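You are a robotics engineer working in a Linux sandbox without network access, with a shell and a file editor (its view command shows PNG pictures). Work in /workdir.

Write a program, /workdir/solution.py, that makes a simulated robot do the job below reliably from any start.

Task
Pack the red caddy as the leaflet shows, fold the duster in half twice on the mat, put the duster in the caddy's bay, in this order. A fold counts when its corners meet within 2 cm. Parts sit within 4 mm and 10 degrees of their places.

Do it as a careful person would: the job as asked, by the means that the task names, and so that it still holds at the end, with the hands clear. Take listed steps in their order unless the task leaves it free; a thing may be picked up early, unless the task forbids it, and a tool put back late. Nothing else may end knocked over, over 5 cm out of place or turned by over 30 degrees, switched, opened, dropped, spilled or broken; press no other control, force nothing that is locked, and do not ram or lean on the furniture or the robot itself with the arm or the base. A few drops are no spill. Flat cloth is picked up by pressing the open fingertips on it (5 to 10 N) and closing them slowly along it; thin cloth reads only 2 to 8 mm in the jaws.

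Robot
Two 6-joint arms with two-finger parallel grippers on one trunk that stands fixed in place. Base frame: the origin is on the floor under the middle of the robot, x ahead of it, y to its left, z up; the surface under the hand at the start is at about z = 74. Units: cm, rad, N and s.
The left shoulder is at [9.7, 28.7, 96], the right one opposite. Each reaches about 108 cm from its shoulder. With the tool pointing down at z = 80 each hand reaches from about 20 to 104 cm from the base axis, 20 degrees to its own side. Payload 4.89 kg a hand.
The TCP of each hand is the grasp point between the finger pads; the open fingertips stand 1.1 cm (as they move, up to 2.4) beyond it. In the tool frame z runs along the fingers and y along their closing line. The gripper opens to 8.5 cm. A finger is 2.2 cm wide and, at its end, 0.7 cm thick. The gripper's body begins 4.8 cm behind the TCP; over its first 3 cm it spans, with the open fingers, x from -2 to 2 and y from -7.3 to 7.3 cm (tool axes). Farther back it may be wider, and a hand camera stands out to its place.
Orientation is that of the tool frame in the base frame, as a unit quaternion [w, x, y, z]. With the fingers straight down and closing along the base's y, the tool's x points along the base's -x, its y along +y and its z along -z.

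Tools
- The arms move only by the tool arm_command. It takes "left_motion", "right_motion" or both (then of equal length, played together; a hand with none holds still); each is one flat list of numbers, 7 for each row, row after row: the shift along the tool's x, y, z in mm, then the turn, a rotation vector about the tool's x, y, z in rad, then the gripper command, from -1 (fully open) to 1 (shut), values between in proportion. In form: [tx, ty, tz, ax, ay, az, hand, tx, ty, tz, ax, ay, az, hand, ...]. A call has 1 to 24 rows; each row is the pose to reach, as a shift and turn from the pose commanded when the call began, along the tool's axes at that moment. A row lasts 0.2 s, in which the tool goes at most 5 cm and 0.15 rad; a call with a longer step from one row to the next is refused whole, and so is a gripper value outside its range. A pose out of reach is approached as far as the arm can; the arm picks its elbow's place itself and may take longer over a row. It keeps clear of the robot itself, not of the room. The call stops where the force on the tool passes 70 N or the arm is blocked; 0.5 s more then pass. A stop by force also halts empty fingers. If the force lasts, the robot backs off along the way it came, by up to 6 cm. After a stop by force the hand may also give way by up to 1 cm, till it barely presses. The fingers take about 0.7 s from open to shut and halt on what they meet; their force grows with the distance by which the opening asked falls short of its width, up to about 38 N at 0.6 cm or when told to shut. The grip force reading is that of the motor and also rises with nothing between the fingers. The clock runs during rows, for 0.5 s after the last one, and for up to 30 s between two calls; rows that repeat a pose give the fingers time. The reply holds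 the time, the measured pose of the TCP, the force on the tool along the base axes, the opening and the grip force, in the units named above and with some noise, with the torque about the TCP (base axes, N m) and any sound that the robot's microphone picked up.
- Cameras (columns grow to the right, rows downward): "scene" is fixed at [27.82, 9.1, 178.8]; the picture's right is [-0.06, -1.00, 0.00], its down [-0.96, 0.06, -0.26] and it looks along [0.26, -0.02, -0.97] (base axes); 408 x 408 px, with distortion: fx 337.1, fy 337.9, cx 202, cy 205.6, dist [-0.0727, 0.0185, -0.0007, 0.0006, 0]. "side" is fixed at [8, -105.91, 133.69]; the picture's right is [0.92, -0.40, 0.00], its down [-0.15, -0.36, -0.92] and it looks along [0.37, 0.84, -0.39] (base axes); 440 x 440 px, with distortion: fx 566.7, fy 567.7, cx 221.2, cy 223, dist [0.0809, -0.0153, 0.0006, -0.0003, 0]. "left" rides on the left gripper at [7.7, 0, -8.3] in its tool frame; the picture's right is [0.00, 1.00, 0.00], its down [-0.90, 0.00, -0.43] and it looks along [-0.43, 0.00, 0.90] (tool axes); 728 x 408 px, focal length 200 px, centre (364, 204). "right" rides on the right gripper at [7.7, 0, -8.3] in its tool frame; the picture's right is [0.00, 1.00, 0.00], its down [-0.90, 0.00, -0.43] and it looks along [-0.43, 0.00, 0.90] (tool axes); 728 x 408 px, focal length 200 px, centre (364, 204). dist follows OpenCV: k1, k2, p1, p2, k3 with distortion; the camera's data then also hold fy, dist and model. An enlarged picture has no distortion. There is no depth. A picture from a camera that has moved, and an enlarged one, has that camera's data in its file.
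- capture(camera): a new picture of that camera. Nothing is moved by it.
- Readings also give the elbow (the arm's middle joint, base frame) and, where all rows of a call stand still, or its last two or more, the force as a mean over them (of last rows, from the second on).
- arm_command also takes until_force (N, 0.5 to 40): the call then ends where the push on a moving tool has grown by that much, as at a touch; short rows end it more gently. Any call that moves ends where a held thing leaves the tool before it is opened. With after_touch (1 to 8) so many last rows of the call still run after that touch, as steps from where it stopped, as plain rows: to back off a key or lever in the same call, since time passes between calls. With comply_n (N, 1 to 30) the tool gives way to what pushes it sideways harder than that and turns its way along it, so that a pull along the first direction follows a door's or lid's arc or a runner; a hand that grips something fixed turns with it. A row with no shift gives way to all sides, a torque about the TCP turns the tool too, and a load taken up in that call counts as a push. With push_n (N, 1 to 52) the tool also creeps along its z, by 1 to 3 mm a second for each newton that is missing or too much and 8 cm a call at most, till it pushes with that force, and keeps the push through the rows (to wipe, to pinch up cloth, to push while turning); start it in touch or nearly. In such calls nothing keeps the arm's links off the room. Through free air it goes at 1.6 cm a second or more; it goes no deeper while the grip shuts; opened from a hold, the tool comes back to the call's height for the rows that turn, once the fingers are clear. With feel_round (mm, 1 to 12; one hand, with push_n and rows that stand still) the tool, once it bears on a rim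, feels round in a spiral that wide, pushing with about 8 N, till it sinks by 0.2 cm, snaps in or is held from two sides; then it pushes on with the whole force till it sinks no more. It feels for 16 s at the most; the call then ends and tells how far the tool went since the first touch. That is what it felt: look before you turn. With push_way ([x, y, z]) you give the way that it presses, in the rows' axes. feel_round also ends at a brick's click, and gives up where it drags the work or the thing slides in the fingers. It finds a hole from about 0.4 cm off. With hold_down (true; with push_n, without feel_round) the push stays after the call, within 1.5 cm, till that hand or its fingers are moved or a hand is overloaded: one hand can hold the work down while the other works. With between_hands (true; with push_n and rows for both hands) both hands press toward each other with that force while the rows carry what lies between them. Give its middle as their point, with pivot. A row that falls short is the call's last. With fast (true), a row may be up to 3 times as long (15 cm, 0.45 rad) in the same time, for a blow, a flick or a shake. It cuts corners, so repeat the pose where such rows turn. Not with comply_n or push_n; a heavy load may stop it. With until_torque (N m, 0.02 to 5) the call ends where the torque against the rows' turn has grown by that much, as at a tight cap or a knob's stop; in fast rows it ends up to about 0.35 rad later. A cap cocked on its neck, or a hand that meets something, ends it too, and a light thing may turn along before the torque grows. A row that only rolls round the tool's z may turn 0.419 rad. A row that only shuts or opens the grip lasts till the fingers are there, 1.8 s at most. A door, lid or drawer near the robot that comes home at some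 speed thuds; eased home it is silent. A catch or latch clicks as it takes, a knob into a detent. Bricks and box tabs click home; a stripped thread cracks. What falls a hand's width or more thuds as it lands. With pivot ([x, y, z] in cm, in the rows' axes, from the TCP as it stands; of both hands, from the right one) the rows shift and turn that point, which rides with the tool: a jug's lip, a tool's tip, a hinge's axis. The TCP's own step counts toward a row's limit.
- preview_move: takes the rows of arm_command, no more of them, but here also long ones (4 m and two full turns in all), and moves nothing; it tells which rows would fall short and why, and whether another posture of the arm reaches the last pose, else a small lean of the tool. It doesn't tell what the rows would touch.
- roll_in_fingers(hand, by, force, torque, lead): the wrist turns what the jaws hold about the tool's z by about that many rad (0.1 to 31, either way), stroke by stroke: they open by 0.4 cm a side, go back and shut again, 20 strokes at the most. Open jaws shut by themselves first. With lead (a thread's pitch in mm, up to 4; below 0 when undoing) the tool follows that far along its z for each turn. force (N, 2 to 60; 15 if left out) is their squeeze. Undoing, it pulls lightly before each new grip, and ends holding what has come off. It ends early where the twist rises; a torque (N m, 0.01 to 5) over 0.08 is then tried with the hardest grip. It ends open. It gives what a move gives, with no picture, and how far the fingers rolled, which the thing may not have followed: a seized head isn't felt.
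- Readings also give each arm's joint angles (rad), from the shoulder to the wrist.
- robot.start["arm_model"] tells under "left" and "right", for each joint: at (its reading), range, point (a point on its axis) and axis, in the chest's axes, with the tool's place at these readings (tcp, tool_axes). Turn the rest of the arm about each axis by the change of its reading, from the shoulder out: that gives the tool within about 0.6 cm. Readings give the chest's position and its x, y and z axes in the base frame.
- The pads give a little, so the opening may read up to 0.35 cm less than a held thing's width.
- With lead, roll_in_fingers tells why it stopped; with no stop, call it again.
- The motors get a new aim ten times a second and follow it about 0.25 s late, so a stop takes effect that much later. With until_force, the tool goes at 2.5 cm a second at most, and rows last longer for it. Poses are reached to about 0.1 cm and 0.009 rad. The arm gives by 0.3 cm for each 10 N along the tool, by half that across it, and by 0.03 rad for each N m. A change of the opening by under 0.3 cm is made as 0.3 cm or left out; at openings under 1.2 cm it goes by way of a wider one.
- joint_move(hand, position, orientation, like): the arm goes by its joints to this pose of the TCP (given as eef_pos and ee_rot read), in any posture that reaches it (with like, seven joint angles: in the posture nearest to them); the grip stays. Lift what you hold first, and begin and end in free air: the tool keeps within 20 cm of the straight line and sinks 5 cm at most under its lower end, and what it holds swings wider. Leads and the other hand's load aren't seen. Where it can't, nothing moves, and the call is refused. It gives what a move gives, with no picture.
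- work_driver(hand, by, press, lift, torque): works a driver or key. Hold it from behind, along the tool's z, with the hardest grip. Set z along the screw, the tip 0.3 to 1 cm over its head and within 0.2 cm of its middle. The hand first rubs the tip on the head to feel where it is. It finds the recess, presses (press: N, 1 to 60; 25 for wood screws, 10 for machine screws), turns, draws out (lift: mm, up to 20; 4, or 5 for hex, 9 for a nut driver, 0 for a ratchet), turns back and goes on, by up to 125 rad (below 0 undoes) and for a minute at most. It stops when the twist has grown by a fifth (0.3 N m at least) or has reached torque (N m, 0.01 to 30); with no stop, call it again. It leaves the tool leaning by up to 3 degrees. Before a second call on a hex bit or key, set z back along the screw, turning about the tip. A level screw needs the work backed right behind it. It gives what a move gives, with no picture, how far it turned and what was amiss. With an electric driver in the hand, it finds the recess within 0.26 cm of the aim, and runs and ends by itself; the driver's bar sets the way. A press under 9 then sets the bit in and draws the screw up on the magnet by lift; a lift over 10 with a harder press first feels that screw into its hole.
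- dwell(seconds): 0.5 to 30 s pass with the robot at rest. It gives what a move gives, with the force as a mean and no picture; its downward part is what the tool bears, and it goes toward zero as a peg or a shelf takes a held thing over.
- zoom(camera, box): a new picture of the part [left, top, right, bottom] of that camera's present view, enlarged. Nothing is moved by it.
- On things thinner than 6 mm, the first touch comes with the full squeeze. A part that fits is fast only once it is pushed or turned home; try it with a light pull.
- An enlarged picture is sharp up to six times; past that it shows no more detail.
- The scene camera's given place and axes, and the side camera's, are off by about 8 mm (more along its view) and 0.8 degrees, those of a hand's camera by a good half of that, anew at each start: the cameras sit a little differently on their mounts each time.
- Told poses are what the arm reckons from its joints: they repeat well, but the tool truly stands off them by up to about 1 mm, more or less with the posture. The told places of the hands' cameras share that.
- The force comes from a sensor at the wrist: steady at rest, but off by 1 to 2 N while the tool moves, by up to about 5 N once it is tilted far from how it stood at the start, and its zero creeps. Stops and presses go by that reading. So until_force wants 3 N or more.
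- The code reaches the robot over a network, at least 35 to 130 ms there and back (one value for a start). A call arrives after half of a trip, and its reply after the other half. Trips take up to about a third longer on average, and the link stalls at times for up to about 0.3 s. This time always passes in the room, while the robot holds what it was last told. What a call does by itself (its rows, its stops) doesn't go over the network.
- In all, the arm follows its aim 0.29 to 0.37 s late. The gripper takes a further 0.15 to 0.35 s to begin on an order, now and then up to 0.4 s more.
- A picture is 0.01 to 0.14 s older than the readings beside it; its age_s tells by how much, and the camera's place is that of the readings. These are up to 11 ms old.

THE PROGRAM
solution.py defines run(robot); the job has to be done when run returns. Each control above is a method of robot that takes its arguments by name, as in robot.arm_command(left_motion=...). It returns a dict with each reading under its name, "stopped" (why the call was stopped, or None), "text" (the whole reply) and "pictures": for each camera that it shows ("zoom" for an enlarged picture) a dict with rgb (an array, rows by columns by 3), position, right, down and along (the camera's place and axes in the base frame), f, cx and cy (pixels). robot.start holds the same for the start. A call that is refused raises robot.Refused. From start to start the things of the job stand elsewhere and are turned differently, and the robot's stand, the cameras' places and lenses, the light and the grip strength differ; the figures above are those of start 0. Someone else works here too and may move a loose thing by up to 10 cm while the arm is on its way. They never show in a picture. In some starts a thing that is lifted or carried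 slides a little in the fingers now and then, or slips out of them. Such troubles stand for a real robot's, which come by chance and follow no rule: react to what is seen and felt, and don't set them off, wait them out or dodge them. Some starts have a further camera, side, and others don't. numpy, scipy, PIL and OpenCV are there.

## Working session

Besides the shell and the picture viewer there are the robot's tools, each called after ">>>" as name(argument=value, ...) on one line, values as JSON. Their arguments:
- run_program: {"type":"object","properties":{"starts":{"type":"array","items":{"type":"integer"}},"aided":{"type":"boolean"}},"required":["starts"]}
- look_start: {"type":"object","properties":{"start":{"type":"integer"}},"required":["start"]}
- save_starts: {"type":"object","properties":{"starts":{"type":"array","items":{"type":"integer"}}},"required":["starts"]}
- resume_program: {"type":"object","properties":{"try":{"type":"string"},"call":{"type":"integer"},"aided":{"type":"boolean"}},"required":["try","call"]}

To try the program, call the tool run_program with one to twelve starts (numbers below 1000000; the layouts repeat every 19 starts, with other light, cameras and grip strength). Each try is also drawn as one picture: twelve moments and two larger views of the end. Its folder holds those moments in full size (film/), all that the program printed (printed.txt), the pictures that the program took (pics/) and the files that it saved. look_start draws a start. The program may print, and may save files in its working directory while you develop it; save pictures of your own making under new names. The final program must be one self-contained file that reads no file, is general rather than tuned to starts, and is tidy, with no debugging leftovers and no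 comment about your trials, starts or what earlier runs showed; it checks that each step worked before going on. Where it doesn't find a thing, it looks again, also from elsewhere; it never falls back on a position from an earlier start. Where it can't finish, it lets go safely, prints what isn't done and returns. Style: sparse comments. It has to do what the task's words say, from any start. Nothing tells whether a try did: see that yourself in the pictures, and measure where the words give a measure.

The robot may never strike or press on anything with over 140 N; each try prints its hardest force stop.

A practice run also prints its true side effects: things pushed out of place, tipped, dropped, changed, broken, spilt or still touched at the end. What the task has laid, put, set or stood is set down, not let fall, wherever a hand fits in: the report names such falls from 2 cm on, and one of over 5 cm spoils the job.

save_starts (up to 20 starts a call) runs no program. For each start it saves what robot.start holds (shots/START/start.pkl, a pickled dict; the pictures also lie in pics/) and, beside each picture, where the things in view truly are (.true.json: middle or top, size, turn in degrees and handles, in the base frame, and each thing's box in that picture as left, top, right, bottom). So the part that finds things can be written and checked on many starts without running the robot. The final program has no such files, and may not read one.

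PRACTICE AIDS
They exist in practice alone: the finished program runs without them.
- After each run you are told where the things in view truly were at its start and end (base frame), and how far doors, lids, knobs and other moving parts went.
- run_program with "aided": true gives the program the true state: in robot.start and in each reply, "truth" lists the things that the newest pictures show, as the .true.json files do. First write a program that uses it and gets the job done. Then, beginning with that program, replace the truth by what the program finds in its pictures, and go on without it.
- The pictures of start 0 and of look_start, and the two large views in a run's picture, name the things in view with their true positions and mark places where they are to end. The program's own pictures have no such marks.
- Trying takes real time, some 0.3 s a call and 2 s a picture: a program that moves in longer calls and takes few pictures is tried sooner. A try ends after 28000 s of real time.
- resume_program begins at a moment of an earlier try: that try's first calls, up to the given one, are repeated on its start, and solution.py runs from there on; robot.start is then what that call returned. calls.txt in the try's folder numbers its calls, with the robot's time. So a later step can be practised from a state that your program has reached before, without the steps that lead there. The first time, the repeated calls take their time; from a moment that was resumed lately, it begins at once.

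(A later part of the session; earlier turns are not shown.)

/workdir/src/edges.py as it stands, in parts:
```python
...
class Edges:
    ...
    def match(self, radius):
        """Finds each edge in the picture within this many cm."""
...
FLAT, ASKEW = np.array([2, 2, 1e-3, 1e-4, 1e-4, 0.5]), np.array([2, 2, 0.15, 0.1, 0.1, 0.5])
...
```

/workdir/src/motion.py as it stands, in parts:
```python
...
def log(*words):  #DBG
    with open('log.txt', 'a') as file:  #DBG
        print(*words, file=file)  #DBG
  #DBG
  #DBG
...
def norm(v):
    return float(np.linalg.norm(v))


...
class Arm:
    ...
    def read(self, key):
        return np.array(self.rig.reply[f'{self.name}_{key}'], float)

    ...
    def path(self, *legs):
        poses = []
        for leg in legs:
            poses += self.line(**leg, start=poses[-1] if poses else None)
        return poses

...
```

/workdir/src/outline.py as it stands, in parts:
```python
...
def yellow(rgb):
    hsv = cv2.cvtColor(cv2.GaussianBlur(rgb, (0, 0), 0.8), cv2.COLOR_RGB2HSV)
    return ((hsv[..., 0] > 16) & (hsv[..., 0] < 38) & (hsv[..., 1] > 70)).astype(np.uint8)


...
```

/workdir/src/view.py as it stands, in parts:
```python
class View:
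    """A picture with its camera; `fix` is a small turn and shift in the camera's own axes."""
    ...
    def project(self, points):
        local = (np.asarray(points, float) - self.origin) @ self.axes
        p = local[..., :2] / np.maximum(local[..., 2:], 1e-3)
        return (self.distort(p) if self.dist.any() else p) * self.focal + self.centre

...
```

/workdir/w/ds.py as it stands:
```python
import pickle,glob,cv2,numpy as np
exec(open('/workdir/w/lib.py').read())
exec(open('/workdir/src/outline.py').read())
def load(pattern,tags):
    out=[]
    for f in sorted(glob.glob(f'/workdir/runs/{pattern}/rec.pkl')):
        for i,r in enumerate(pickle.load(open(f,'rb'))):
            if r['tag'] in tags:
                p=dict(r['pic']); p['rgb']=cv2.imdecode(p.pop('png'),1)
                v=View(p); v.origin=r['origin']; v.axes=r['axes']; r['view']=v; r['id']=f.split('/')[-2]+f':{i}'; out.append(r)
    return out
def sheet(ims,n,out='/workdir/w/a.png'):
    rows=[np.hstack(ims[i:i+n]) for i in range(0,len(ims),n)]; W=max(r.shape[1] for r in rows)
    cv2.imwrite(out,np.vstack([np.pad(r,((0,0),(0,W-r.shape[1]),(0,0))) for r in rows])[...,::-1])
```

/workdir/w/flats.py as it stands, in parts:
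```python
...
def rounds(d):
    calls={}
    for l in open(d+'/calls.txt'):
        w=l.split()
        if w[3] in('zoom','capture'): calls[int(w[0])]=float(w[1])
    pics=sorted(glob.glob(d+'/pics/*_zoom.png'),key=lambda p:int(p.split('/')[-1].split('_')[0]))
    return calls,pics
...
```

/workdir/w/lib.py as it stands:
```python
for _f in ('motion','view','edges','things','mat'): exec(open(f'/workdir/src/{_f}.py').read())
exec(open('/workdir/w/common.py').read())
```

```bash
cd /workdir; ls runs/110_start43/pics | wc -l; ls runs/110_start43/pics | sed -n '150,160p'; grep -n 'round\|sides' runs/110_start43/log.txt | sed -n '6,30p' | cut -c1-200; head -c 600 runs/110_start43/calls.txt; grep -c . runs/110_start43/calls.txt
```

```text
290
183_zoom.png
185_zoom.json
185_zoom.png
186_zoom.json
186_zoom.png
192_zoom.json
192_zoom.png
194_zoom.json
194_zoom.png
197_zoom.json
197_zoom.png
172:round 5 area 758 t 409.5 [[42.0, 15.9, 75.4], [43.0, -8.9, 76.2], [69.2, -10.8, 74.8], [68.5, 15.9, 75.4]] 0.98 [24.8, 26.3, 26.5, 26.7, 35.6, 38.1]
173:   sides [27.9 27.6 27.1 27.9] gaps [1.3 0.4 2.  0.5] 2.0 skew 0.5
175:round 5 area 767 t 434.6 [[41.9, 16.1, 75.3], [43.2, -8.8, 75.3], [69.2, -11.0, 74.8], [69.3, 16.7, 75.1]] 0.98 [24.9, 26.1, 27.4, 27.7, 36.5, 38.5]
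176:   sides [28.  27.6 27.3 27.9] gaps [0.4 0.4 1.5 0.3] 1.5 skew 0.5
179:round 5 area 769 t 450.1 [[44.0, 18.5, 75.0], [45.3, -6.9, 75.5], [70.9, -8.9, 74.7], [71.4, 18.6, 75.1]] 1.0 [25.4, 25.7, 27.4, 27.5, 36.5, 38.4]
180:   sides [28.  27.8 27.8 27.5] gaps [0.3 0.3 1.8 0.2] 1.8 skew 1.0
182:round 5 area 773 t 474.6 [[43.8, 18.7, 75.2], [44.2, -7.9, 76.2], [71.0, -9.0, 74.7], [71.3, 18.6, 75.1]] 1.0 [26.6, 26.9, 27.5, 27.6, 37.9, 38.8]
183:   sides [27.9 27.7 27.9 27.7] gaps [0.3 0.1 1.2 0.2] 1.2 skew 0.8
186:round 5 area 771 t 489.6 [[45.4, 20.2, 75.1], [46.6, -5.5, 75.7], [72.5, -7.4, 74.7], [73.0, 20.2, 75.1]] 1.0 [25.7, 26.0, 27.6, 27.6, 36.8, 38.7]
187:   sides [27.9 27.9 27.7 27.6] gaps [0.3 0.1 1.7 0.2] 1.7 skew 0.8
194:round 6 area 714 t 539.5 [[48.0, 17.5, 75.0], [51.6, -6.7, 75.7], [74.7, -10.1, 74.6], [74.7, 16.3, 75.4]] 0.92 [23.4, 24.5, 26.4, 26.7, 32.6, 38.4]
195:   sides [28.  28.4 25.4 26.3] gaps [1.2 0.7 1.3 0.6] 1.4 skew -3.0
197:round 6 area 729 t 565.1 [[48.0, 17.6, 74.9], [51.2, -7.2, 75.5], [75.1, -10.5, 74.6], [75.6, 17.1, 75.1]] 0.94 [24.1, 25.0, 27.6, 27.6, 34.4, 39.0]
198:   sides [28.1 28.4 25.7 26.7] gaps [0.3 0.6 1.2 0.3] 1.4 skew -2.5
201:round 6 area 753 t 579.3 [[50.3, 19.7, 74.9], [52.3, -5.8, 75.5], [77.1, -8.4, 74.6], [77.9, 19.1, 75.0]] 0.97 [25.0, 25.6, 27.5, 27.6, 35.7, 38.8]
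202:   sides [28.2 28.3 27.  26.7] gaps [0.4 0.5 1.6 0.3] 1.6 skew -0.9
204:round 6 area 761 t 607.2 [[50.3, 19.7, 74.9], [51.4, -6.7, 76.3], [77.3, -8.6, 74.6], [78.0, 19.0, 75.0]] 0.99 [26.0, 26.5, 27.6, 27.7, 37.0, 39.1]
205:   sides [28.  28.1 27.3 27.1] gaps [0.4 0.5 1.3 0.2] 1.3 skew -0.8
208:round 6 area 761 t 622.2 [[52.6, 21.7, 74.9], [53.9, -4.2, 75.7], [79.6, -6.3, 74.1], [80.1, 21.1, 74.5]] 1.0 [25.8, 25.9, 27.4, 27.5, 36.4, 38.9]
209:   sides [27.8 27.5 27.9 27.3] gaps [0.4 0.3 1.9 0.2] 1.9 skew 0.5
215:round 7 area 678 t 673.5 [[42.4, -10.1, 74.4], [65.0, -6.7, 75.7], [69.9, 17.2, 74.6], [43.3, 16.2, 74.6]] 0.88 [22.9, 24.4, 26.3, 26.6, 31.6, 38.8]
216:   sides [23.2 28.1 26.5 26.9] gaps [0.6 1.5 0.2 1.5] 1.5 skew 3.0
225:round 8 area 730 t 750.3 [[51.2, -14.1, 74.7], [75.9, -10.7, 76.6], [74.7, 15.1, 75.4], [48.9, 12.5, 75.2]] 0.95 [25.0, 25.9, 25.9, 26.7, 35.6, 37.5]
226:   sides [27.5 27.1 27.2 27.8] gaps [0.1 1.5 0.6 2.2] 2.2 skew -2.4
228:round 8 area 742 t 780.1 [[50.7, -14.6, 74.7], [75.4, -9.9, 76.0], [74.9, 15.3, 74.8], [48.4, 13.0, 75.0]] 0.96 [25.2, 25.2, 26.6, 27.7, 35.4, 38.5]
1 2.6 s arm_command
2 2.7 s capture
3 2.8 s capture
4 4.5 s arm_command
5 4.6 s capture
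6 6.5 s arm_command
7 6.6 s zoom
8 9.7 s arm_command
9 9.8 s zoom
10 15.1 s arm_command
11 15.1 s zoom
12 18.2 s arm_command
13 18.3 s zoom
14 21.6 s arm_command
15 21.7 s capture
16 23.7 s arm_command
17 23.8 s zoom
18 29.1 s arm_command
19 29.2 s zoom
20 30.4 s arm_command
21 33.1 s arm_command
22 33.2 s zoom
23 34.7 s arm_command
24 36.0 s arm_command
25 36.1 s zoom
26 41.7 s arm_command
27 43.0 s arm_command
28 43.1 s zoom
29 43.2 s zoom
30 44.5 s arm_command
31 46.4 s arm_command
32 47.6 s arm_command
971
```

```bash
cd /workdir; cat > w/rounds.py <<'E'
import sys,re,glob,json,cv2,numpy as np
def rounds(d):
    calls=[l.split() for l in open(d+'/calls.txt')]
    zooms=[(float(c[1]),int(c[0])) for c in calls if len(c)>3 and c[3]=='zoom']
    out=[]; L=open(d+'/log.txt').read().split('\n')
    for i,l in enumerate(L):
        m=re.match(r'round \d+ area (\d+) t ([\d.]+) (\[\[.*\]\])',l)
        if not m: continue
        t=float(m[2]); call=min(zooms,key=lambda z:abs(z[0]-t))[1]
        step=next((x.strip() for x in L[i+1:i+3] if re.match(r'  [a-z]|FLAT',x)),'')[:10]
        out.append(dict(area=int(m[1]),t=t,c=np.array(eval(m[3])),call=call,step=step,d=d))
    return out
if __name__=='__main__':
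    d=sys.argv[1]; print(sorted(glob.glob(d+'/pics/*'))[-6:]); print([(r['call'],r['area']) for r in rounds(d)][-5:])
E
python3 w/rounds.py runs/110_start43; cat runs/110_start43/pics/197_zoom.json | head -c 700
```

```text
['runs/110_start43/pics/989_zoom.json', 'runs/110_start43/pics/989_zoom.png', 'runs/110_start43/pics/990_zoom.json', 'runs/110_start43/pics/990_zoom.png', 'runs/110_start43/pics/994_zoom.json', 'runs/110_start43/pics/994_zoom.png']
[(867, 695), (879, 745), (886, 747), (898, 752), (905, 760)]
{"position": [36.82, -10.26, 178.12], "right": [0.3895, -0.921, 0.0], "down": [-0.8997, -0.3805, -0.214], "along": [0.1971, 0.0833, -0.9768], "f": 696.1, "cx": 226.3, "cy": 222.8, "age_s": 0.068}
```

```bash
cd /workdir; cat > w/rsheet.py <<'E'
import sys,os
exec(open('w/rounds.py').read().split("if __name__")[0])
exec(open('w/ds.py').read())
def picture(r):
    fs=sorted(glob.glob(r['d']+'/pics/*_zoom.png'),key=lambda f:int(os.path.basename(f).split('_')[0]))
    calls=[l.split() for l in open(r['d']+'/calls.txt')]
    zs=[int(c[0]) for c in calls if len(c)>3 and c[3]=='zoom']
    f=fs[zs.index(r['call'])] if len(zs)==len(fs) else None
    p=json.load(open(f[:-4]+'.json')); p['rgb']=cv2.imread(f)[...,::-1].copy(); return p
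def tile(r,size=300):
    p=picture(r); v=View(p); im=p['rgb'].copy()
    m=yellow(im); n,lab,st,cen=cv2.connectedComponentsWithStats(m); k=1+st[1:,4].argmax(); x,y,w,h=st[k,:4]
    s=int(max(w,h)*0.56); cx,cy=x+w//2,y+h//2
    im=cv2.getRectSubPix(im,(2*s,2*s),(float(cx),float(cy))); im=cv2.resize(im,(size,size),interpolation=cv2.INTER_CUBIC)
    cv2.putText(im,f"{r['d'][-2:]} {r['area']} {r['step']}",(2,14),0,0.5,(255,255,255),1); return im
if __name__=='__main__':
    rs=[r for a in sys.argv[1:] for n,i,j in [a.split(':')] for r in rounds(glob.glob(f'runs/{n}')[0])[int(i):int(j)]]
    sheet([tile(r) for r in rs],5)
E
python3 w/rsheet.py 110_start43:5:20
```

```text
(no output)
```

View /workdir/w/a.png

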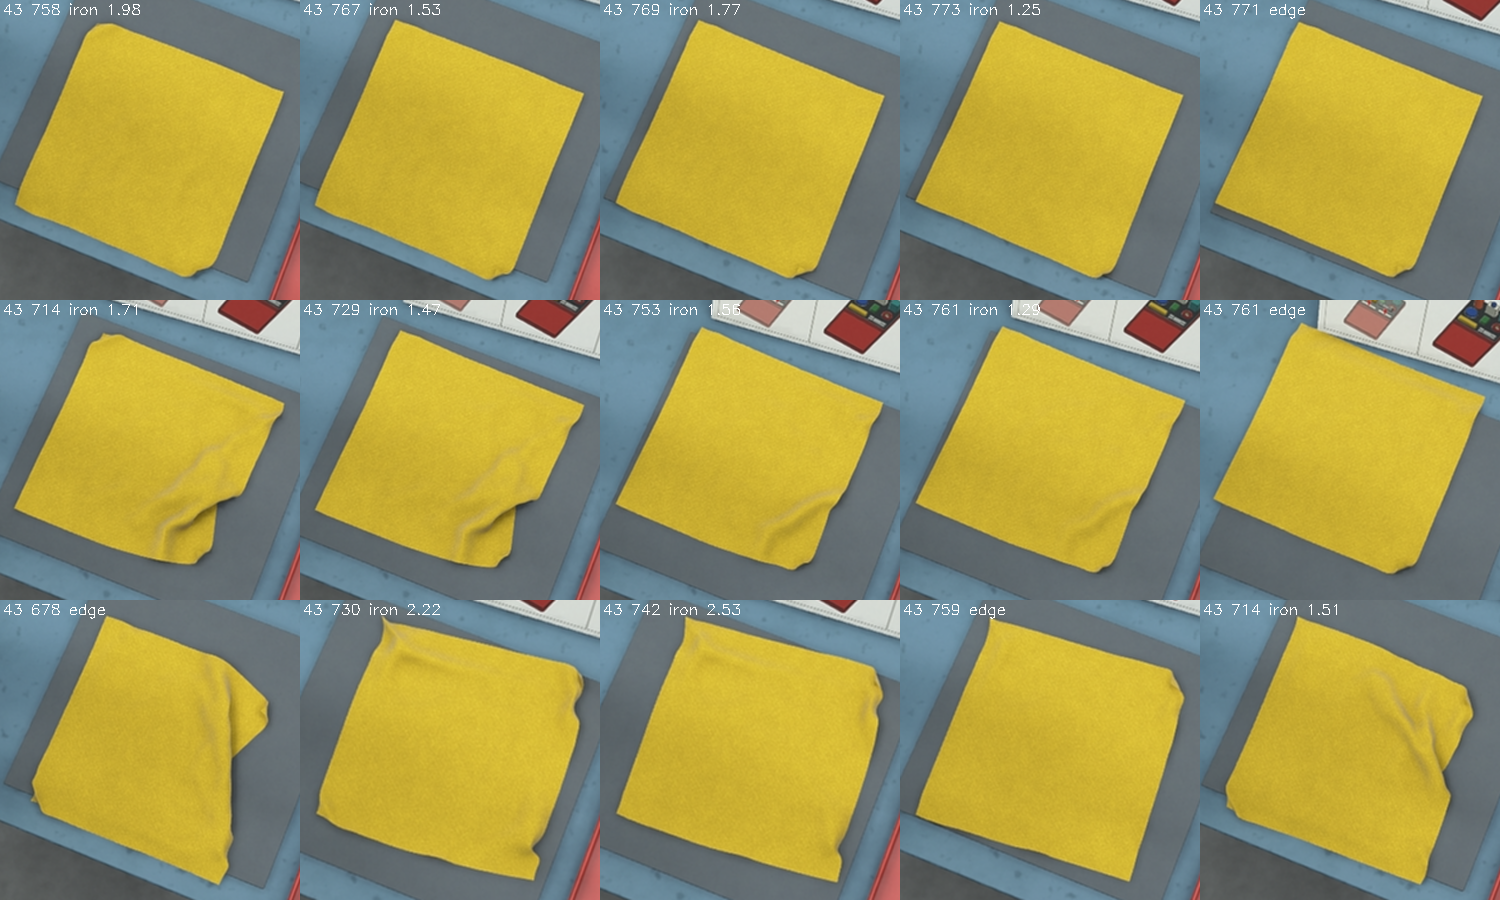

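```bash
cd /workdir; python3 w/rsheet.py 110_start39:8:10 110_start39:14:15 110_start39:27:29 110_start41:7:8 110_start41:9:11 110_start41:15:17 110_start44:19:21 110_start44:38:39 110_start46:15:17 110_start51:10:12 110_start47:8:10 110_start40:9:10
```

```text
(no output)
```

View /workdir/w/a.png

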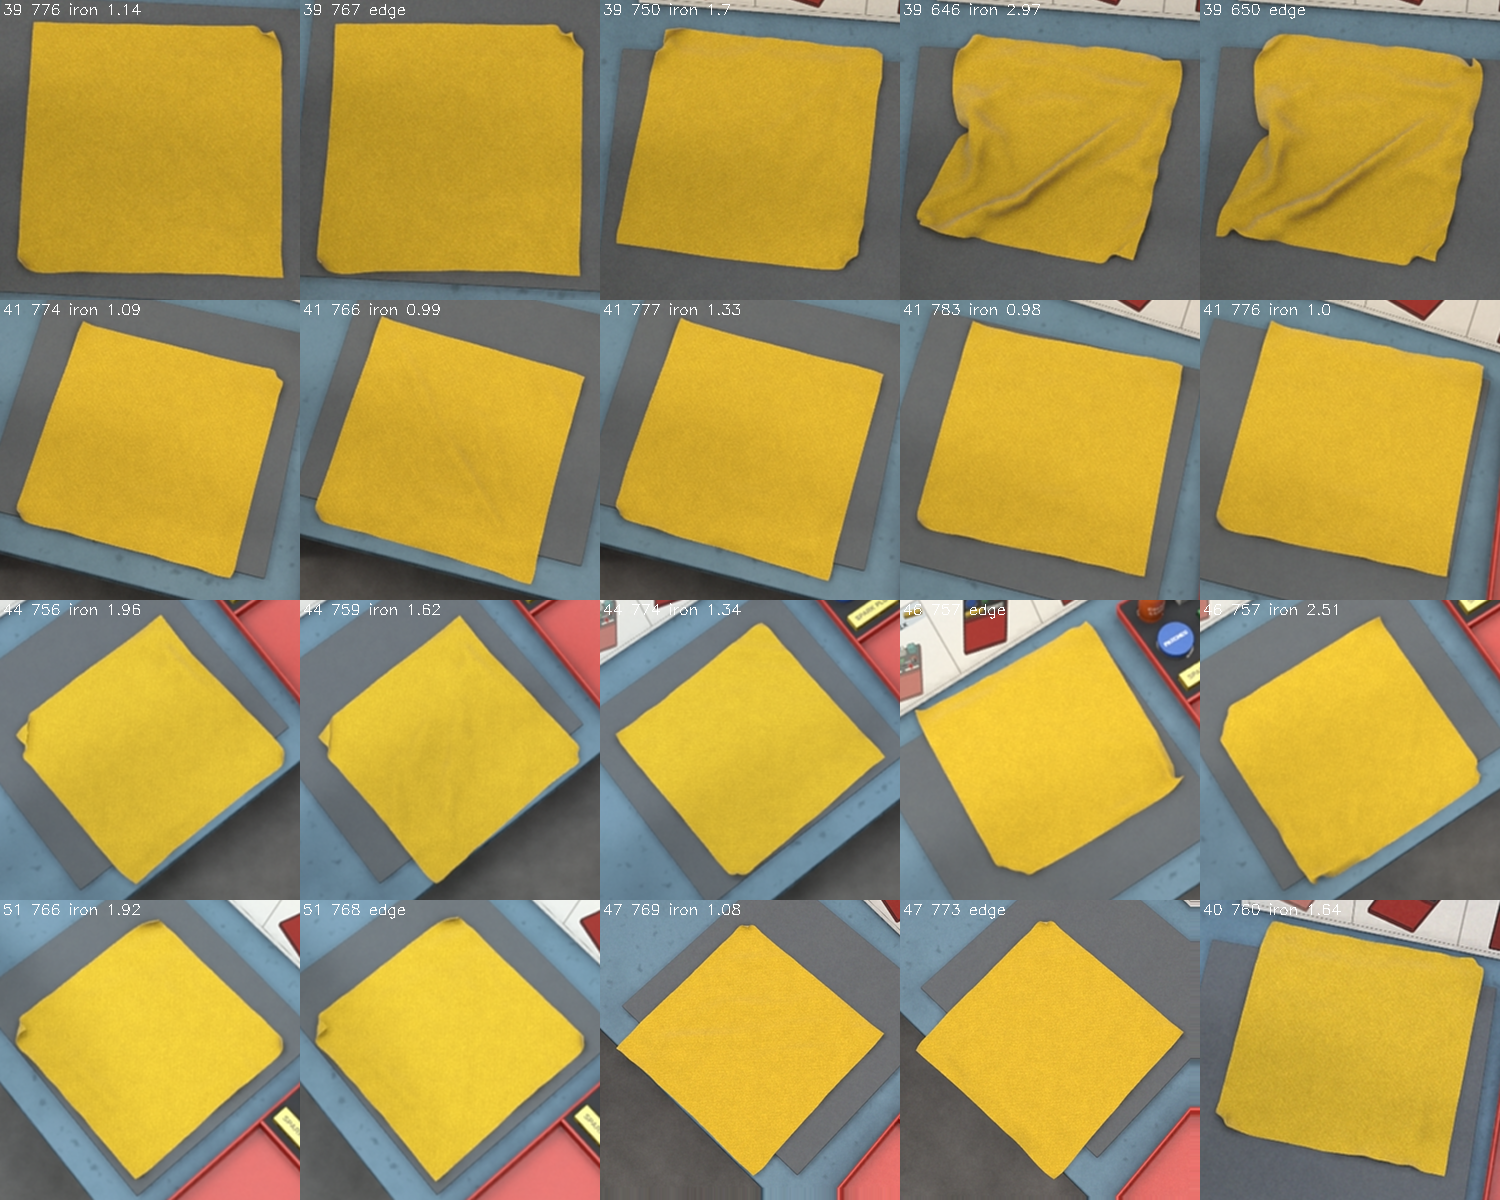

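```bash
cd /workdir; cat > w/kinks.py <<'E'
import glob,re,sys,numpy as np
for d in sorted(glob.glob('runs/'+sys.argv[1]+'_*')):
    H={i:[] for i in range(4)}; c=None
    for l in open(d+'/log.txt'):
        m=re.match(r'round \d+ area (\d+) t ([\d.]+) (\[\[.*\]\])',l)
        if m: c=np.array(eval(m[3])); area=int(m[1])
        m=re.match(r'   pinch \w+ ([\d.]+) ([\d.]+) ([\d.]+) w ([\d.]+) (.*)',l)
        if m:
            k={('0.0','3.2'):'al',('1.6','3.4'):'ac',('0.0','5.5'):'wi',('1.6','5.5'):'br'}.get((m[1],m[2]),'top')
            for i,r in eval(m[5]):
                if np.linalg.norm(r)<3.5: H[i].append(f"{k}{float(m[4])*10:.0f}[{r[0]:.1f},{r[1]:.1f},{r[2]:.1f}]" if float(m[4])>0.125 else k+'x')
        m=re.match(r'   sides .* gaps \[(.*?)\]',l)
        if m and area>735:
            g=[float(x) for x in m[1].split()]; yaw=np.pi/4 if d[-2:] in ('42','47') else 0
            a=(np.arctan2(*(c[:,:2]-c[:,:2].mean(0)).T[::-1])-yaw)%(2*np.pi)
            for i in range(4):
                s=f'{g[int(a[i]//(np.pi/2))]:.1f}'
                if H[i] and H[i][-1][0]=='<': H[i][-1]='<'+H[i][-1][1:4]+'>'+s
                else: H[i].append('<'+s)
        if l.startswith('FLAT'): break
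    print(d[-2:])
    for i in range(4): print('  ',' '.join(H[i])[:230])
E
python3 w/kinks.py 110
```

```text
38
   al2[-0.4,-0.1,0.1] <1.1>0.3
   al2[0.1,-0.0,-0.6] al2[-1.0,-0.1,-1.1] <0.5>0.2
   wi7[1.5,-0.4,-1.2] <0.4>0.1
   al2[0.2,0.1,-0.0] al2[1.2,0.1,-1.6] al3[-0.2,-0.1,-2.1] al2[0.7,0.0,-1.1] <1.2>0.4
39
   alx ac2[0.9,-0.0,-0.0] alx ac2[1.0,-0.0,0.1] <0.6>0.1 alx ac2[2.0,0.5,0.5] al2[0.0,-0.1,0.0] <0.5>0.2 alx ac2[1.9,-0.1,-0.7] <0.4>0.3 alx ac2[1.8,0.0,0.0] alx ac2[1.0,-0.0,-0.2] al2[-0.1,-0.1,0.0] <0.3>0.3 alx ac2[0.7,0.1,0.7] <0.
   al2[-0.9,0.1,-0.1] <1.5>0.9 al2[-1.7,-0.0,-1.6] al2[-0.4,-0.0,-1.2] alx acx wi3[2.7,-0.7,-1.4] <1.7>1.0 al2[-2.0,0.0,-1.8] <1.6>1.0 al2[0.3,-0.0,-0.6] top4[2.0,1.5,-1.8] al2[-1.2,0.2,0.6] al2[-1.4,0.0,0.1] <1.7>0.7 al2[-0.2,0.0,-0
   wi4[2.4,-1.5,-1.6] al2[-0.5,-0.0,-0.6] alx ac2[0.6,0.0,0.1] <0.3>0.1 al2[-0.5,-0.1,0.1] <0.6>0.2 alx wi2[3.2,-0.5,0.4] al2[0.1,-0.0,0.1] <0.6>0.1 alx ac2[1.0,-0.8,0.8] <0.3>0.0 alx ac2[1.4,-0.0,-1.1] <0.1>0.3
   al2[0.0,-0.0,-0.1] <1.3>1.7 al2[-0.3,0.4,1.3] al2[-1.3,-0.0,-2.0] <0.9>2.3 al2[-1.2,0.0,-1.4] al2[0.6,-0.0,-2.8] al2[-1.3,0.0,-1.3] <1.7>2.9 al2[0.2,-0.0,-1.6] al2[-0.2,-0.1,-0.7] <0.7>0.5
40
   alx ac2[-1.9,-1.3,2.3] al2[2.6,-0.7,-1.1] <0.1>0.1 alx ac2[0.7,0.0,0.1] <0.1>0.3 al2[0.3,-0.0,-1.1] <0.3>0.2
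   top4[-1.9,-0.8,0.8] al2[0.2,-0.0,-0.1] <1.1>0.4 al2[0.3,-0.1,0.1] al2[0.6,-0.0,-0.3] al2[0.6,-0.0,-0.7] <0.9>0.8 top2[-0.7,-2.3,2.2] al2[1.9,-0.2,0.9] <1.0>0.2
   al2[3.1,-0.5,1.1] alx ac2[1.0,0.0,0.1] al2[-0.9,0.0,0.1] <0.8>0.3 al1[-0.3,0.0,0.1] <0.3>0.2 alx ac2[1.5,-0.0,-1.0] al2[0.0,0.0,-0.3] <0.1>0.1
   top4[1.3,0.2,2.4] <0.9>1.8 al2[-0.8,0.0,-1.0] <2.4>3.1 al2[-0.7,0.0,-0.8] <1.9>0.6
41
   alx ac2[1.6,0.0,-1.0] alx ac2[1.8,0.0,0.2] al3[1.9,-0.0,1.5] <0.5>0.1 al2[-0.0,0.1,-0.4] <0.4>0.2
   al2[0.7,2.0,2.4] al2[0.2,-0.0,-1.1] al2[-0.1,0.0,-1.6] <1.1>1.0
   al2[1.7,-0.0,-0.9] alx ac2[1.5,-0.0,-0.9] al2[-0.4,-0.0,-0.7] <0.2>0.1
   al2[0.1,-0.0,0.2] alx ac2[-0.4,1.2,2.1] <1.4>0.3 al2[-0.8,-0.0,0.1] <1.1>0.4
42
   alx ac2[1.6,-0.0,0.2] acx br2[1.7,1.0,0.6] alx ac2[1.6,-0.1,-0.9] al2[-0.2,0.1,-0.3] <0.7>0.2 al2[1.0,-0.0,-0.6] <0.5>0.3
   alx acx wi3[0.0,-0.4,0.6] ac3[-2.4,-0.8,0.8] <1.4>0.7 al2[-0.3,0.0,-0.6] <1.4>0.7
   al2[0.4,0.0,-0.5] alx ac2[2.4,0.0,-0.7] <0.4>0.3
   al2[-0.2,-0.1,0.0] al2[0.7,-0.1,-0.0] <1.9>0.4
43
   al2[0.4,-0.0,-0.7] <0.4>0.3 alx ac2[1.4,0.8,0.8] <0.3>0.2 alx ac2[1.1,0.9,0.5] <0.1>0.2 al2[-0.0,0.0,0.0] <1.0>0.2 al2[-0.2,-0.0,0.1] <0.9>0.2 al2[-0.2,0.0,0.2] <0.5>0.5 al2[0.1,0.0,-1.2] <0.6>0.5 alx br3[2.5,1.2,0.1] <0.4>0.3
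   al2[1.2,-0.0,0.0] al2[-1.1,0.1,-1.3] al2[0.7,0.1,-1.3] <2.0>1.9 alx acx wi3[-0.6,-0.1,-2.9] <2.5>2.0 al2[1.8,-1.4,1.1] <2.9>1.2 al2[0.7,-0.0,-0.4] <2.0>2.3 al2[-0.3,0.5,2.3] al2[-0.6,-0.0,-0.3] <1.4>0.4
   wi4[2.4,-0.1,-1.1] <0.5>0.2 alx ac2[1.0,-0.9,0.7] <0.3>0.2 alx ac2[1.3,-0.0,-0.9] <0.1>0.2 al2[-0.0,-0.1,-0.3] <0.3>0.3 al2[0.7,0.1,-0.6] <0.4>0.4 alx ac2[2.0,-0.0,-0.5] <0.5>0.1
   al2[-0.3,0.0,-0.8] al2[-0.1,0.0,-0.2] <1.3>0.3 al2[-0.2,0.0,-0.8] <0.4>0.4 al2[-0.4,1.1,0.4] <0.8>0.5 al2[-0.2,-0.0,-0.7] <1.0>0.4 al2[1.0,-0.8,0.2] <2.1>1.3 al2[-1.5,0.8,0.2] <1.7>0.4 alx acx wi2[-1.7,-0.0,-1.0] <2.4>0.7 top2[0.8
44
   alx ac2[0.9,0.0,-1.2] alx ac1[-0.2,2.6,1.3] alx ac2[1.5,0.8,0.8] <0.6>0.3
   al2[-0.6,-0.1,0.1] <1.4>0.5
   wi4[2.9,-0.6,-1.7] al2[0.2,0.0,-0.9] al2[0.3,0.0,-1.0] <0.3>0.2
   <0.4>0.4
46
   <0.2>0.1
   alx acx wi2[0.6,-0.0,-1.0] <1.8>0.8
   wi5[0.4,-1.1,1.4] al2[-0.0,0.0,-0.2] <0.2>0.1
   al2[-0.4,0.0,-0.2] al2[0.4,0.1,-1.1] al2[-1.7,-0.0,-0.5] <0.6>0.9
47
   alx ac2[0.8,-0.0,-1.3] al3[1.4,-0.0,-1.8] al2[-0.4,-0.1,-1.0] <1.1>0.1 al2[0.3,0.1,-0.8] <0.8>0.7
   al2[-0.8,-0.1,-0.0] <1.3>1.1 al2[-0.5,-0.1,-0.6] <1.1>0.4
   wi4[2.9,-1.3,-0.2] alx acx wi2[-1.2,-0.0,-2.4] al2[-0.5,-0.1,0.0] <0.6>0.1
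   al2[0.5,-2.0,1.7] al2[0.1,-0.1,-0.1] <1.2>0.2 al2[-0.2,-0.0,0.2] <0.8>0.1
48
   alx ac3[1.5,-0.1,-1.0] alx acx wi3[-1.2,0.1,-0.9] <1.1>0.3
   al2[0.0,-0.0,-0.1] al2[0.1,-0.0,-0.3] <1.8>0.4
   wi4[2.1,-1.1,1.2] <1.9>0.0
   alx ac2[-0.6,-0.0,-1.2] al3[-0.6,-0.1,-2.6] alx ac2[1.3,1.6,0.1] <1.3>0.4
51
   alx ac2[1.1,0.0,-1.0] al2[-0.1,0.0,0.0] al2[0.7,-0.0,-0.3] alx acx wi2[-2.2,0.6,-1.8] <1.0>0.7 alx ac2[1.4,-1.0,0.2] <0.2>1.2 al2[-0.2,0.0,-1.5] <1.0>0.5 al2[-0.7,-0.0,-1.2] <0.7>0.5 alx ac2[1.2,1.0,0.3] alx ac2[-1.2,0.1,-1.2] al2
   al2[-2.2,-1.2,-2.1] al2[-1.1,0.0,-2.3] <1.2>2.1 al2[-1.5,-0.1,-0.3] <2.2>2.1 al2[-1.1,0.0,-0.3] al2[0.1,0.0,-0.0] <0.6>2.3 al2[-1.4,-0.1,-0.3] <1.5>3.0 al2[1.6,0.0,0.2] al2[-1.5,0.0,-1.3] <1.6>1.4
   top3[-2.9,-0.3,-0.3] alx ac2[1.9,0.0,-0.4] al2[0.4,0.0,-0.8] <0.8>0.1 alx ac2[1.8,0.0,-0.0] <0.4>0.2 al2[0.1,-0.0,0.2] <0.3 alx acx wi2[1.0,0.9,0.7] <1.5>0.2 al2[-0.0,-0.1,0.1] <1.0>1.2 top4[0.6,0.0,0.2] al2[-2.4,0.1,-0.2] al2[-1.
   <1.5>1.0 al2[1.4,0.1,-1.6] <1.6>1.5 alx acx wi3[-1.9,-0.2,-1.0] <1.1 top2[-0.7,-2.6,0.3] al2[-1.1,1.1,2.3] al2[1.4,-0.0,-1.6] al2[0.2,0.1,-1.5] <1.2>0.8 al2[-1.3,-0.0,-1.3] <1.1>1.1 al2[0.4,0.0,-0.9] top2[0.5,1.0,-0.5] <1.1>0.8 al
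52
   
   
   
   
```

```bash
cd /workdir; for n in 065 066 068 069 071 072 073 074 076 077; do d=$(ls -d runs/${n}_*); echo "== $n"; cut -c1-200 $d/log.txt | grep -v '^round\|sides'| tail -7; done; cat src/e25.py | cut -c1-200 | head -50
```

```text
== 065
    Ta[0.2 0.4 1.7] Ba[ 0.1 -1.   0.6] [0.68, 0.24]
    up Ta[0.1 0.4 1.1] Ba[ 0.  -1.   0.1] [0.24, 0.24]
 apex t553 Ba(1.0,7.6,11.7) Bb(13.5,7.7,0.1) Ta(1.0,6.2,12.7) Tb(13.2,7.8,0.8) [0.8, 1.7]
    Ta[0.2 0.4 1.1] Ba[ 0.1 -1.   0.1] [0.24, 0.24]
 laid t557 Ba(13.2,8.4,1.5) Bb(13.5,7.7,0.1) Ta(13.4,6.8,2.3) Tb(13.3,7.9,0.2) 2.4
    Ta[-0.1  0.7  1.1] Ba[ 0.  -0.9  0.3] [0.24, 0.24]
FOLD2 200 t563 Ba(14.6,7.9,1.6) Bb(13.5,7.7,0.1) Ta(15.7,7.4,1.0) Tb(13.6,7.8,0.2) 2.4
== 066
 apex t552 Ba(0.1,7.6,10.5) Bb(13.4,7.6,0.1) Ta(0.1,6.2,12.0) Tb(13.0,7.8,0.8) [0.8, 2.0]
    Ta[0.2 0.3 1.3] Ba[ 0.2 -1.1 -0.2] [0.0, 0.2]
 laid t555 Ba(11.2,8.3,1.4) Bb(13.4,7.6,0.1) Ta(11.7,6.7,2.5) Tb(14.0,7.5,0.8) 3.1
    Ta[-0.1  0.6  1.3] Ba[ 0.3 -1.1  0.2] [0.0, 0.2]
 released t558 Ba(11.1,8.6,1.1) Bb(13.4,7.6,0.1) Ta(12.7,7.4,2.2) Tb(14.0,7.5,0.8) 3.1
 patted t565 Ba(11.2,8.7,1.0) Bb(13.4,7.6,0.1) Ta(12.9,7.4,2.0) Tb(14.0,7.5,0.7) 3.0
FOLD2 198 t569 Ba(11.2,8.7,1.0) Bb(13.4,7.6,0.1) Ta(12.9,7.4,2.0) Tb(14.0,7.5,0.7) 3.0
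== 068
 ploughed t559 Ba(-11.7,7.9,1.1) Bb(13.6,7.1,0.1) Ta(-11.5,5.2,0.5) Tb(12.1,7.4,0.7) [1.6, 2.8]
    Ta[0.1 0.7 0.8] Ba[ 0.1 -2.1  1.4] [0.2, 0.2]
    up Ta[0.1 0.7 0.3] Ba[ 0.2 -2.   0.9] [0.2, 0.2]
 laid t567 Ba(12.4,9.2,2.7) Bb(13.6,7.1,0.1) Ta(12.7,6.7,1.4) Tb(12.3,7.5,0.2) 3.5
    Ta[-0.   0.8  0.2] Ba[-0.  -1.6  1.5] [0.2, 0.2]
 released t569 Ba(13.3,9.6,0.8) Bb(13.6,7.1,0.1) Ta(14.2,7.0,1.0) Tb(12.3,7.5,0.2) 2.8
FOLD2 217 t573 Ba(13.3,9.6,0.8) Bb(13.6,7.1,0.1) Ta(14.2,7.0,1.0) Tb(12.3,7.5,0.2) 2.8
== 069
 slid t531 Ba(-14.2,6.4,0.1) Bb(13.3,7.6,0.1) Ta(-13.9,6.1,0.3) Tb(13.0,7.8,0.8) [0.5, 0.8]
TRIAL X w 6.2 in 1.7 press 0.25 dip 0.0 side 1.0 | T-B (0.4,-0.4) z 0.1,0.3 | F 4 open 0.92 Ta[ 0.5 -0.5  1.2] Ba[ 1.6 -0.4  1.2] mat [0. 0.]
TRIAL X w 5.2 in 1.2 press 0.25 dip 0.0 side 1.0 | T-B (0.1,-1.4) z 0.1,0.1 | F 4 open 0.99 Ta[0.6 0.3 1. ] Ba[0.9 0.2 0.9] mat [0. 0.]
TRIAL X w 7.0 in 2.2 press 0.25 dip 0.0 side 1.0 | T-B (0.1,-0.4) z 0.3,0.1 | F 4 open 0.51 Ta[2.3 0.3 0.9] Ba[2.2 0.3 0.2] mat [0. 0.]
TRIAL X w 6.2 in 1.7 press 0.25 dip 0.0 side 1.0 | T-B (0.8,-0.4) z 0.3,0.9 | F 7 open 0.37 Ta[0.3 0.1 1.7] Ba[1.5 0.1 0.1] mat [0. 0.]
TRIAL X w 5.2 in 1.2 press 0.25 dip 0.0 side 1.0 | T-B (0.6,-0.4) z 0.1,0.8 | F 8 open 0.41 Ta[ 0.2 -0.1  1.3] Ba[1.1 0.  0.2] mat [0. 0.]
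TRIAL X w 7.0 in 2.2 press 0.25 dip 0.0 side 1.0 | T-B (0.1,-1.3) z 0.1,0.9 | F 6 open 0.41 Ta[0.7 0.  1.5] Ba[2.1 0.2 1. ] mat [0. 0.]
== 071
    Ta[0.4 0.1 1.3] Ba[ 0.1 -0.9  1.2] [0.0, 0.85]
    up Ta[0.1 0.1 1.1] Ba[ 0.1 -0.4  1. ] [0.0, 0.27]
 laid t569 Ba(12.6,7.5,2.3) Bb(14.0,8.8,0.1) Ta(12.6,7.1,2.4) Tb(12.9,9.8,0.3) 3.5
    Ta[0.  0.3 1.2] Ba[-0.  -0.1  1.1] [0.0, 0.27]
 opened t572 Ba(13.4,7.6,2.4) Bb(14.1,8.8,0.1) Ta(12.8,7.3,2.7) Tb(12.9,9.8,0.5) 3.4
 released t574 Ba(13.9,7.8,1.8) Bb(14.1,8.8,0.1) Ta(14.5,7.6,2.0) Tb(12.9,9.8,0.1) 3.3
FOLD2 191 t578 Ba(13.9,7.8,1.8) Bb(14.1,8.8,0.1) Ta(14.5,7.6,2.0) Tb(12.9,9.8,0.1) 3.3
== 072
    Ta[ 0.   0.7 -0.2] Ba[-0.1  0.5 -0.2] [0.24, 0.2]
    up Ta[ 0.1  0.7 -0.2] Ba[ 4.   1.6 -3.8] [0.2, 0.2]
 laid t568 Ba(2.1,2.0,3.4) Bb(13.3,7.8,0.1) Ta(12.0,6.6,1.4) Tb(13.2,8.1,0.7) [0.7, 2.0]
    Ta[ 0.1  0.8 -0.2] Ba[10.2  5.4  1.8] [0.2, 0.2]
 opened t571 Ba(1.6,2.3,2.5) Bb(13.3,7.8,0.1) Ta(12.0,6.6,2.0) Tb(13.3,8.1,0.5) [0.5, 2.4]
 swept t574 Ba(2.2,1.8,2.0) Bb(13.3,7.8,0.1) Ta(13.4,7.4,1.8) Tb(13.2,8.1,0.2) [0.4, 1.7]
FOLD2 184 t578 Ba(2.2,1.8,2.0) Bb(13.3,7.8,0.1) Ta(13.4,7.4,1.8) Tb(13.2,8.1,0.2) [0.4, 1.7]
== 073
 laid t568 Ba(11.9,7.9,2.6) Bb(12.7,8.2,0.1) Ta(12.4,7.6,2.3) Tb(12.6,8.3,0.2) 2.7
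    Ta[-0.3 -0.   0.7] Ba[ 0.2 -0.3  1. ] [0.17, 0.75]
 opened t570 Ba(11.3,8.3,2.6) Bb(12.7,8.2,0.1) Ta(12.4,7.1,3.5) Tb(12.6,8.3,0.2) 3.6
 released t572 Ba(12.9,8.3,2.3) Bb(12.7,8.2,0.1) Ta(14.4,7.8,1.7) Tb(12.4,8.3,0.2) 2.5
 pressed t588 Ba(13.4,8.4,1.4) Bb(12.7,8.2,0.1) Ta(15.0,7.6,0.8) Tb(12.4,8.3,0.2) 2.7
 pressed t596 Ba(13.6,8.8,2.0) Bb(12.7,8.2,0.1) Ta(15.3,7.7,0.6) Tb(12.5,8.4,0.2) 2.9
FOLD2 178 t601 Ba(13.6,8.8,2.0) Bb(12.7,8.2,0.1) Ta(15.3,7.7,0.6) Tb(12.5,8.4,0.2) 2.9
== 074
 slid t531 Ba(-14.3,6.4,0.4) Bb(13.3,7.6,0.1) Ta(-14.0,6.5,0.4) Tb(12.9,7.8,0.6) [0.3, 0.6]
TRIAL X w 3.8 in 0.2 press 0.25 dip 0.0 side 1.0 | T-B (0.3,0.1) z 0.4,0.4 | F 8 open 0.2 Ta[-0.5 -0.1  0.8] Ba[-0.  -0.1  0.2] mat [0. 0.]
TRIAL X w 3.8 in 0.0 press 0.25 dip 0.0 side 1.0 | T-B (-0.1,0.1) z 0.4,0.5 | F 8 open 0.2 Ta[-0.9 -0.   1.4] Ba[-0.7 -0.   1.4] mat [0. 0.]
TRIAL X w 4.2 in 0.6 press 0.25 dip 0.0 side 1.0 | T-B (0.1,0.1) z 0.5,0.5 | F 4 open 0.27 Ta[0.1 0.  1.4] Ba[ 0.5 -0.1  1. ] mat [0. 0.]
TRIAL X w 3.8 in 0.2 press 0.25 dip 0.0 side 1.0 | T-B (0.1,0.4) z 0.4,0.3 | F 5 open 0.24 Ta[ 0.2 -0.   1.1] Ba[ 0.2 -0.   0.6] mat [0. 0.]
TRIAL X w 3.8 in 0.4 press 0.25 dip 0.0 side 1.0 | T-B (0.0,0.4) z 0.6,0.4 | F 5 open 0.2 Ta[0.3 0.  1.3] Ba[0.6 0.  0.2] mat [0. 0.]
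TRIAL X w 3.8 in -0.2 press 0.25 dip 0.0 side 1.0 | T-B (-0.1,0.4) z 1.0,0.7 | F 5 open 0.24 Ta[ 0.2 -0.   1.2] Ba[-0.  -0.   0.2] mat [0. 0.]
== 076
 laid t571 Ba(12.3,7.8,1.8) Bb(13.4,9.3,0.1) Ta(12.1,7.4,1.1) Tb(12.9,9.6,0.4) 2.5
    Ta[0.4 0.6 0.2] Ba[0.2 0.2 0.9] [0.0, 0.24]
 opened t573 Ba(12.3,7.8,2.2) Bb(13.4,9.3,0.1) Ta(12.3,6.4,0.8) Tb(12.9,9.6,0.4) 3.3
 released t575 Ba(12.4,8.0,2.2) Bb(13.4,9.3,0.1) Ta(13.1,6.6,1.3) Tb(12.9,9.6,0.8) 3.1
 pressed t592 Ba(12.1,8.3,1.8) Bb(13.4,9.3,0.1) Ta(13.5,6.7,0.5) Tb(12.9,9.6,0.5) 3.0
 pressed t601 Ba(12.0,8.8,1.7) Bb(13.4,9.3,0.1) Ta(13.8,7.1,0.5) Tb(12.9,9.7,0.5) 2.8
FOLD2 187 t606 Ba(12.0,8.8,1.7) Bb(13.4,9.3,0.1) Ta(13.8,7.1,0.5) Tb(12.9,9.7,0.5) 2.8
== 077
None
 laid 0.70 0.21 t574 Ba(12.3,7.2,1.6) Bb(13.4,7.8,0.1) Ta(12.5,7.6,2.6) Tb(13.3,7.9,0.1) 2.7
    Ta[-0.2 -0.3  1.7] Ba[0.1 0.  0.7] [0.0, 0.24]
 opened t577 Ba(14.7,9.1,3.9) Bb(13.4,7.8,0.1) Ta(14.6,8.6,3.2) Tb(13.3,7.9,0.2) 4.2
 released t578 Ba(16.2,10.1,2.8) Bb(13.4,7.8,0.1) Ta(15.6,9.8,2.7) Tb(13.3,7.9,0.2) 4.5
 spread t603 Ba(16.3,10.7,2.4) Bb(13.4,7.8,0.1) Ta(15.4,10.2,2.3) Tb(13.2,8.0,0.2) 4.7
FOLD2 183 t607 Ba(16.3,10.7,2.4) Bb(13.4,7.8,0.1) Ta(15.4,10.2,2.3) Tb(13.2,8.0,0.2) 4.7

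def plough_aim(hands,arm,edge,out,away,width,inner,dip,lean=0.0):
    aim=hands.aim(arm,edge-out*(inner-width/2),bearing(out),width,away,lean=lean)
    if aim is None: return None
    piv=aim['pos']+aim['rot'][:,2]*tip_length(width); rot=turn(np.cross(UP,at(out,0))*dip)@aim['rot']
    return dict(pos=piv-rot[:,2]*tip_length(width)+UP*width/2*dip,rot=rot,width=width)
def plough(job,outs,dips,press,lead=2,pace=0.5):
    legs={}
    for a,out in outs.items():
        p0=a.pos-press[a]*UP; width=a.width
        gaps=[*np.arange(width,1.2,-pace),0.6,0]; cmd=[g if g>1.2 else 0 for g in gaps]+[0]*(lead+3); gaps=[width]*lead+gaps+[0,0,0]
        legs[a]=[dict(pos=p0),*[dict(pos=p0-a.rot[:,2]*(tip_length(g)-tip_length(width))-at(out,dips[a]*0.5)*(width-g)/2,width=w) for g,w in zip(gaps,cmd)]]
    job.rig.together(legs,persist=True)
def fold3(d,o,mode='D',dip=0.08,width=4.2,press=0.4,lmode='off',llean=0.3,tiltend=0.7,short=1.6,endh=1.0,opn=2.6,sweep=0,sweeph=0.9):
    job=d.job; ix=job.ix; hands=d.hands; L,R=d.arms; way,on=d.first_way,d.second_way
    q=o.quadrangle(bearing(way)); out=unit(q[1]-q[2]); across=leftward(-out); k=unit(out-across); kk=unit(-out-across)
    tip=o.points[(o.points@k).argmax()]; goal=o.points[(o.points@kk).argmax()]
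    crease=o.leaves(q[0]-2.5*out-4*across,across); ca=o.leaves(crease-0.9*across-2*out,out)
    cb=o.leaves(o.leaves(q[3]+2.5*out-4*across,across)-0.9*across+2*out,-out)
    def rel():
        c=job.corners(); t=hands.tip(R)
        return ' '.join('%s(%.1f %.1f %.1f)'%(n[0],(c[ix[n]]-t)[:2]@ro,(c[ix[n]]-t)[:2]@leftward(ro),(c[ix[n]]-t)[2]) for n in ('Ta','Ba'))+f' {L.opening} {R.opening}'
    def pic(tag): job.keep(tag,job.hand_camera.close_up(block(hands.tip(R),(5,5),74.5,80)),ix=ix,tip=hands.tip(R),rot=R.rot,mode=mode,out=out)
    dip=0.38/width; ro=out if mode=='V' else k; alpha=0 if mode=='V' else np.pi/4
    side=1.0*across*(mode=='V')
    if mode=='XD':
        aim=hands.aim(R,tip-0.9*k,bearing(k)+np.pi/2,5.0,k); hands.touch({R:aim},6); p0=R.pos-0.2*UP
        R.follow(dict(pos=p0),dict(pos=p0+UP*(tip_length(1.7)-tip_length(5)),width=1.7,count=5),dict(count=3),dict(pos=p0+0.4*UP),dict(width=3.6,count=2),dict(count=2),dict(pos=p0+4*UP,step=1.5))
        job.show('  raised')
    aims={R:plough_aim(hands,R,tip+side,ro,-across,width,width-1,dip),
          L:plough_aim(hands,L,ca,out,across,width,width-1,0.02,llean)}
    if not all(aims.values()): return log('  no aim')
    log('  clear %.1f'%job.rig.clearance(*[(aims[a]['pos'],aims[a]['rot']) for a in d.arms]),'tip off',vec(tip-job.corners()[ix['Ba'],:2],d))
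    hands.touch(aims,6); plough(job,{R:ro,L:out},{R:dip,L:0},{R:press,L:0.3}); job.show('  shut '+rel())
    t0={a:hands.tip(a)[:2] for a in d.arms}; rots={a:a.rot for a in d.arms}
    fo={R:ro-2*(ro@out)*out,L:-out}; short=width-(1.0 if sweep else 1.8); sweep=sweep*(short+2); end={R:goal+side-short*fo[R],L:cb+short*out}
    def stage(t):
        res={}
        for a in d.arms:
            e=end[a]+1.5*out; r=norm(e-t0[a])/2
            rot=turn(np.cross(UP,at(fo[a],0))*tiltend*max(0,2*t-1))@turn(-UP*2*alpha*(a is R)*t)@rots[a]
            res[a]=dict(**a.leaning(at(t0[a]+(e-t0[a])*((1-np.cos(np.pi*t))/2*(0.75+0.25*t)+0.25*t*(1-t)),CLOTH_LEVEL+(endh+0.3)*t+r*0.88*np.sin(np.pi*t)),rot,1.0),step=1.5)
        return res
    st=[stage(t) for t in np.linspace(0,1,11)[1:]]
    st.append({a:dict(**a.leaning(at(end[a],CLOTH_LEVEL+endh),st[-1][a]['rot'],1.0),step=0.8) for a in d.arms})
    def go(st): return job.rig.together({a:[s[a] for s in st] for a in d.arms})
    go(st[:1]+st[:1]); log('  up',rel()); pic('up')
    c=job.corners(); bad=max(norm(c[ix[n]]-hands.tip(R)) for n in ('Ta','Ba'))>2.8
    if bad or not hands.holding(d.arms):
        log('MISS','R'*int(bad),'L'*(L.opening<=EMPTY))
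```

```bash
cd /workdir; cat > w/pk.py <<'E'
import sys
exec(open('w/ds.py').read())
def mark(r,size=250,truth=True):
    v=r['view']; im=v.rgb.copy(); col={'Ta':(255,0,0),'Tb':(255,0,0),'Ba':(0,0,255),'Bb':(0,255,255)}
    if r['tag'] in('f2','bay'): col['Ta']=(255,0,255)
    if truth and r['c'] is not None:
        for i,n in r['names'].items(): cv2.circle(im,tuple(int(x) for x in v.project(r['c'][i])),4,col[n],-1)
    h,w=im.shape[:2]; im=im[:,(w-h*5//4)//2:(w+h*5//4)//2] if w>h*1.3 else im
    im=cv2.resize(im,(im.shape[1]*size//h,size),interpolation=cv2.INTER_AREA); cv2.putText(im,r['id'][9:]+r['tag'],(2,14),0,0.5,(255,255,255),1); return im
if __name__=='__main__':
    R=load(sys.argv[1],sys.argv[2].split()); print(len(R)); sheet([mark(r,int(sys.argv[3])) for r in R][:int(sys.argv[5]) if len(sys.argv)>5 else 99],int(sys.argv[4]))
E
python3 w/pk.py '110_*' 'f1a f1b' 240 6
```

```text
24
```

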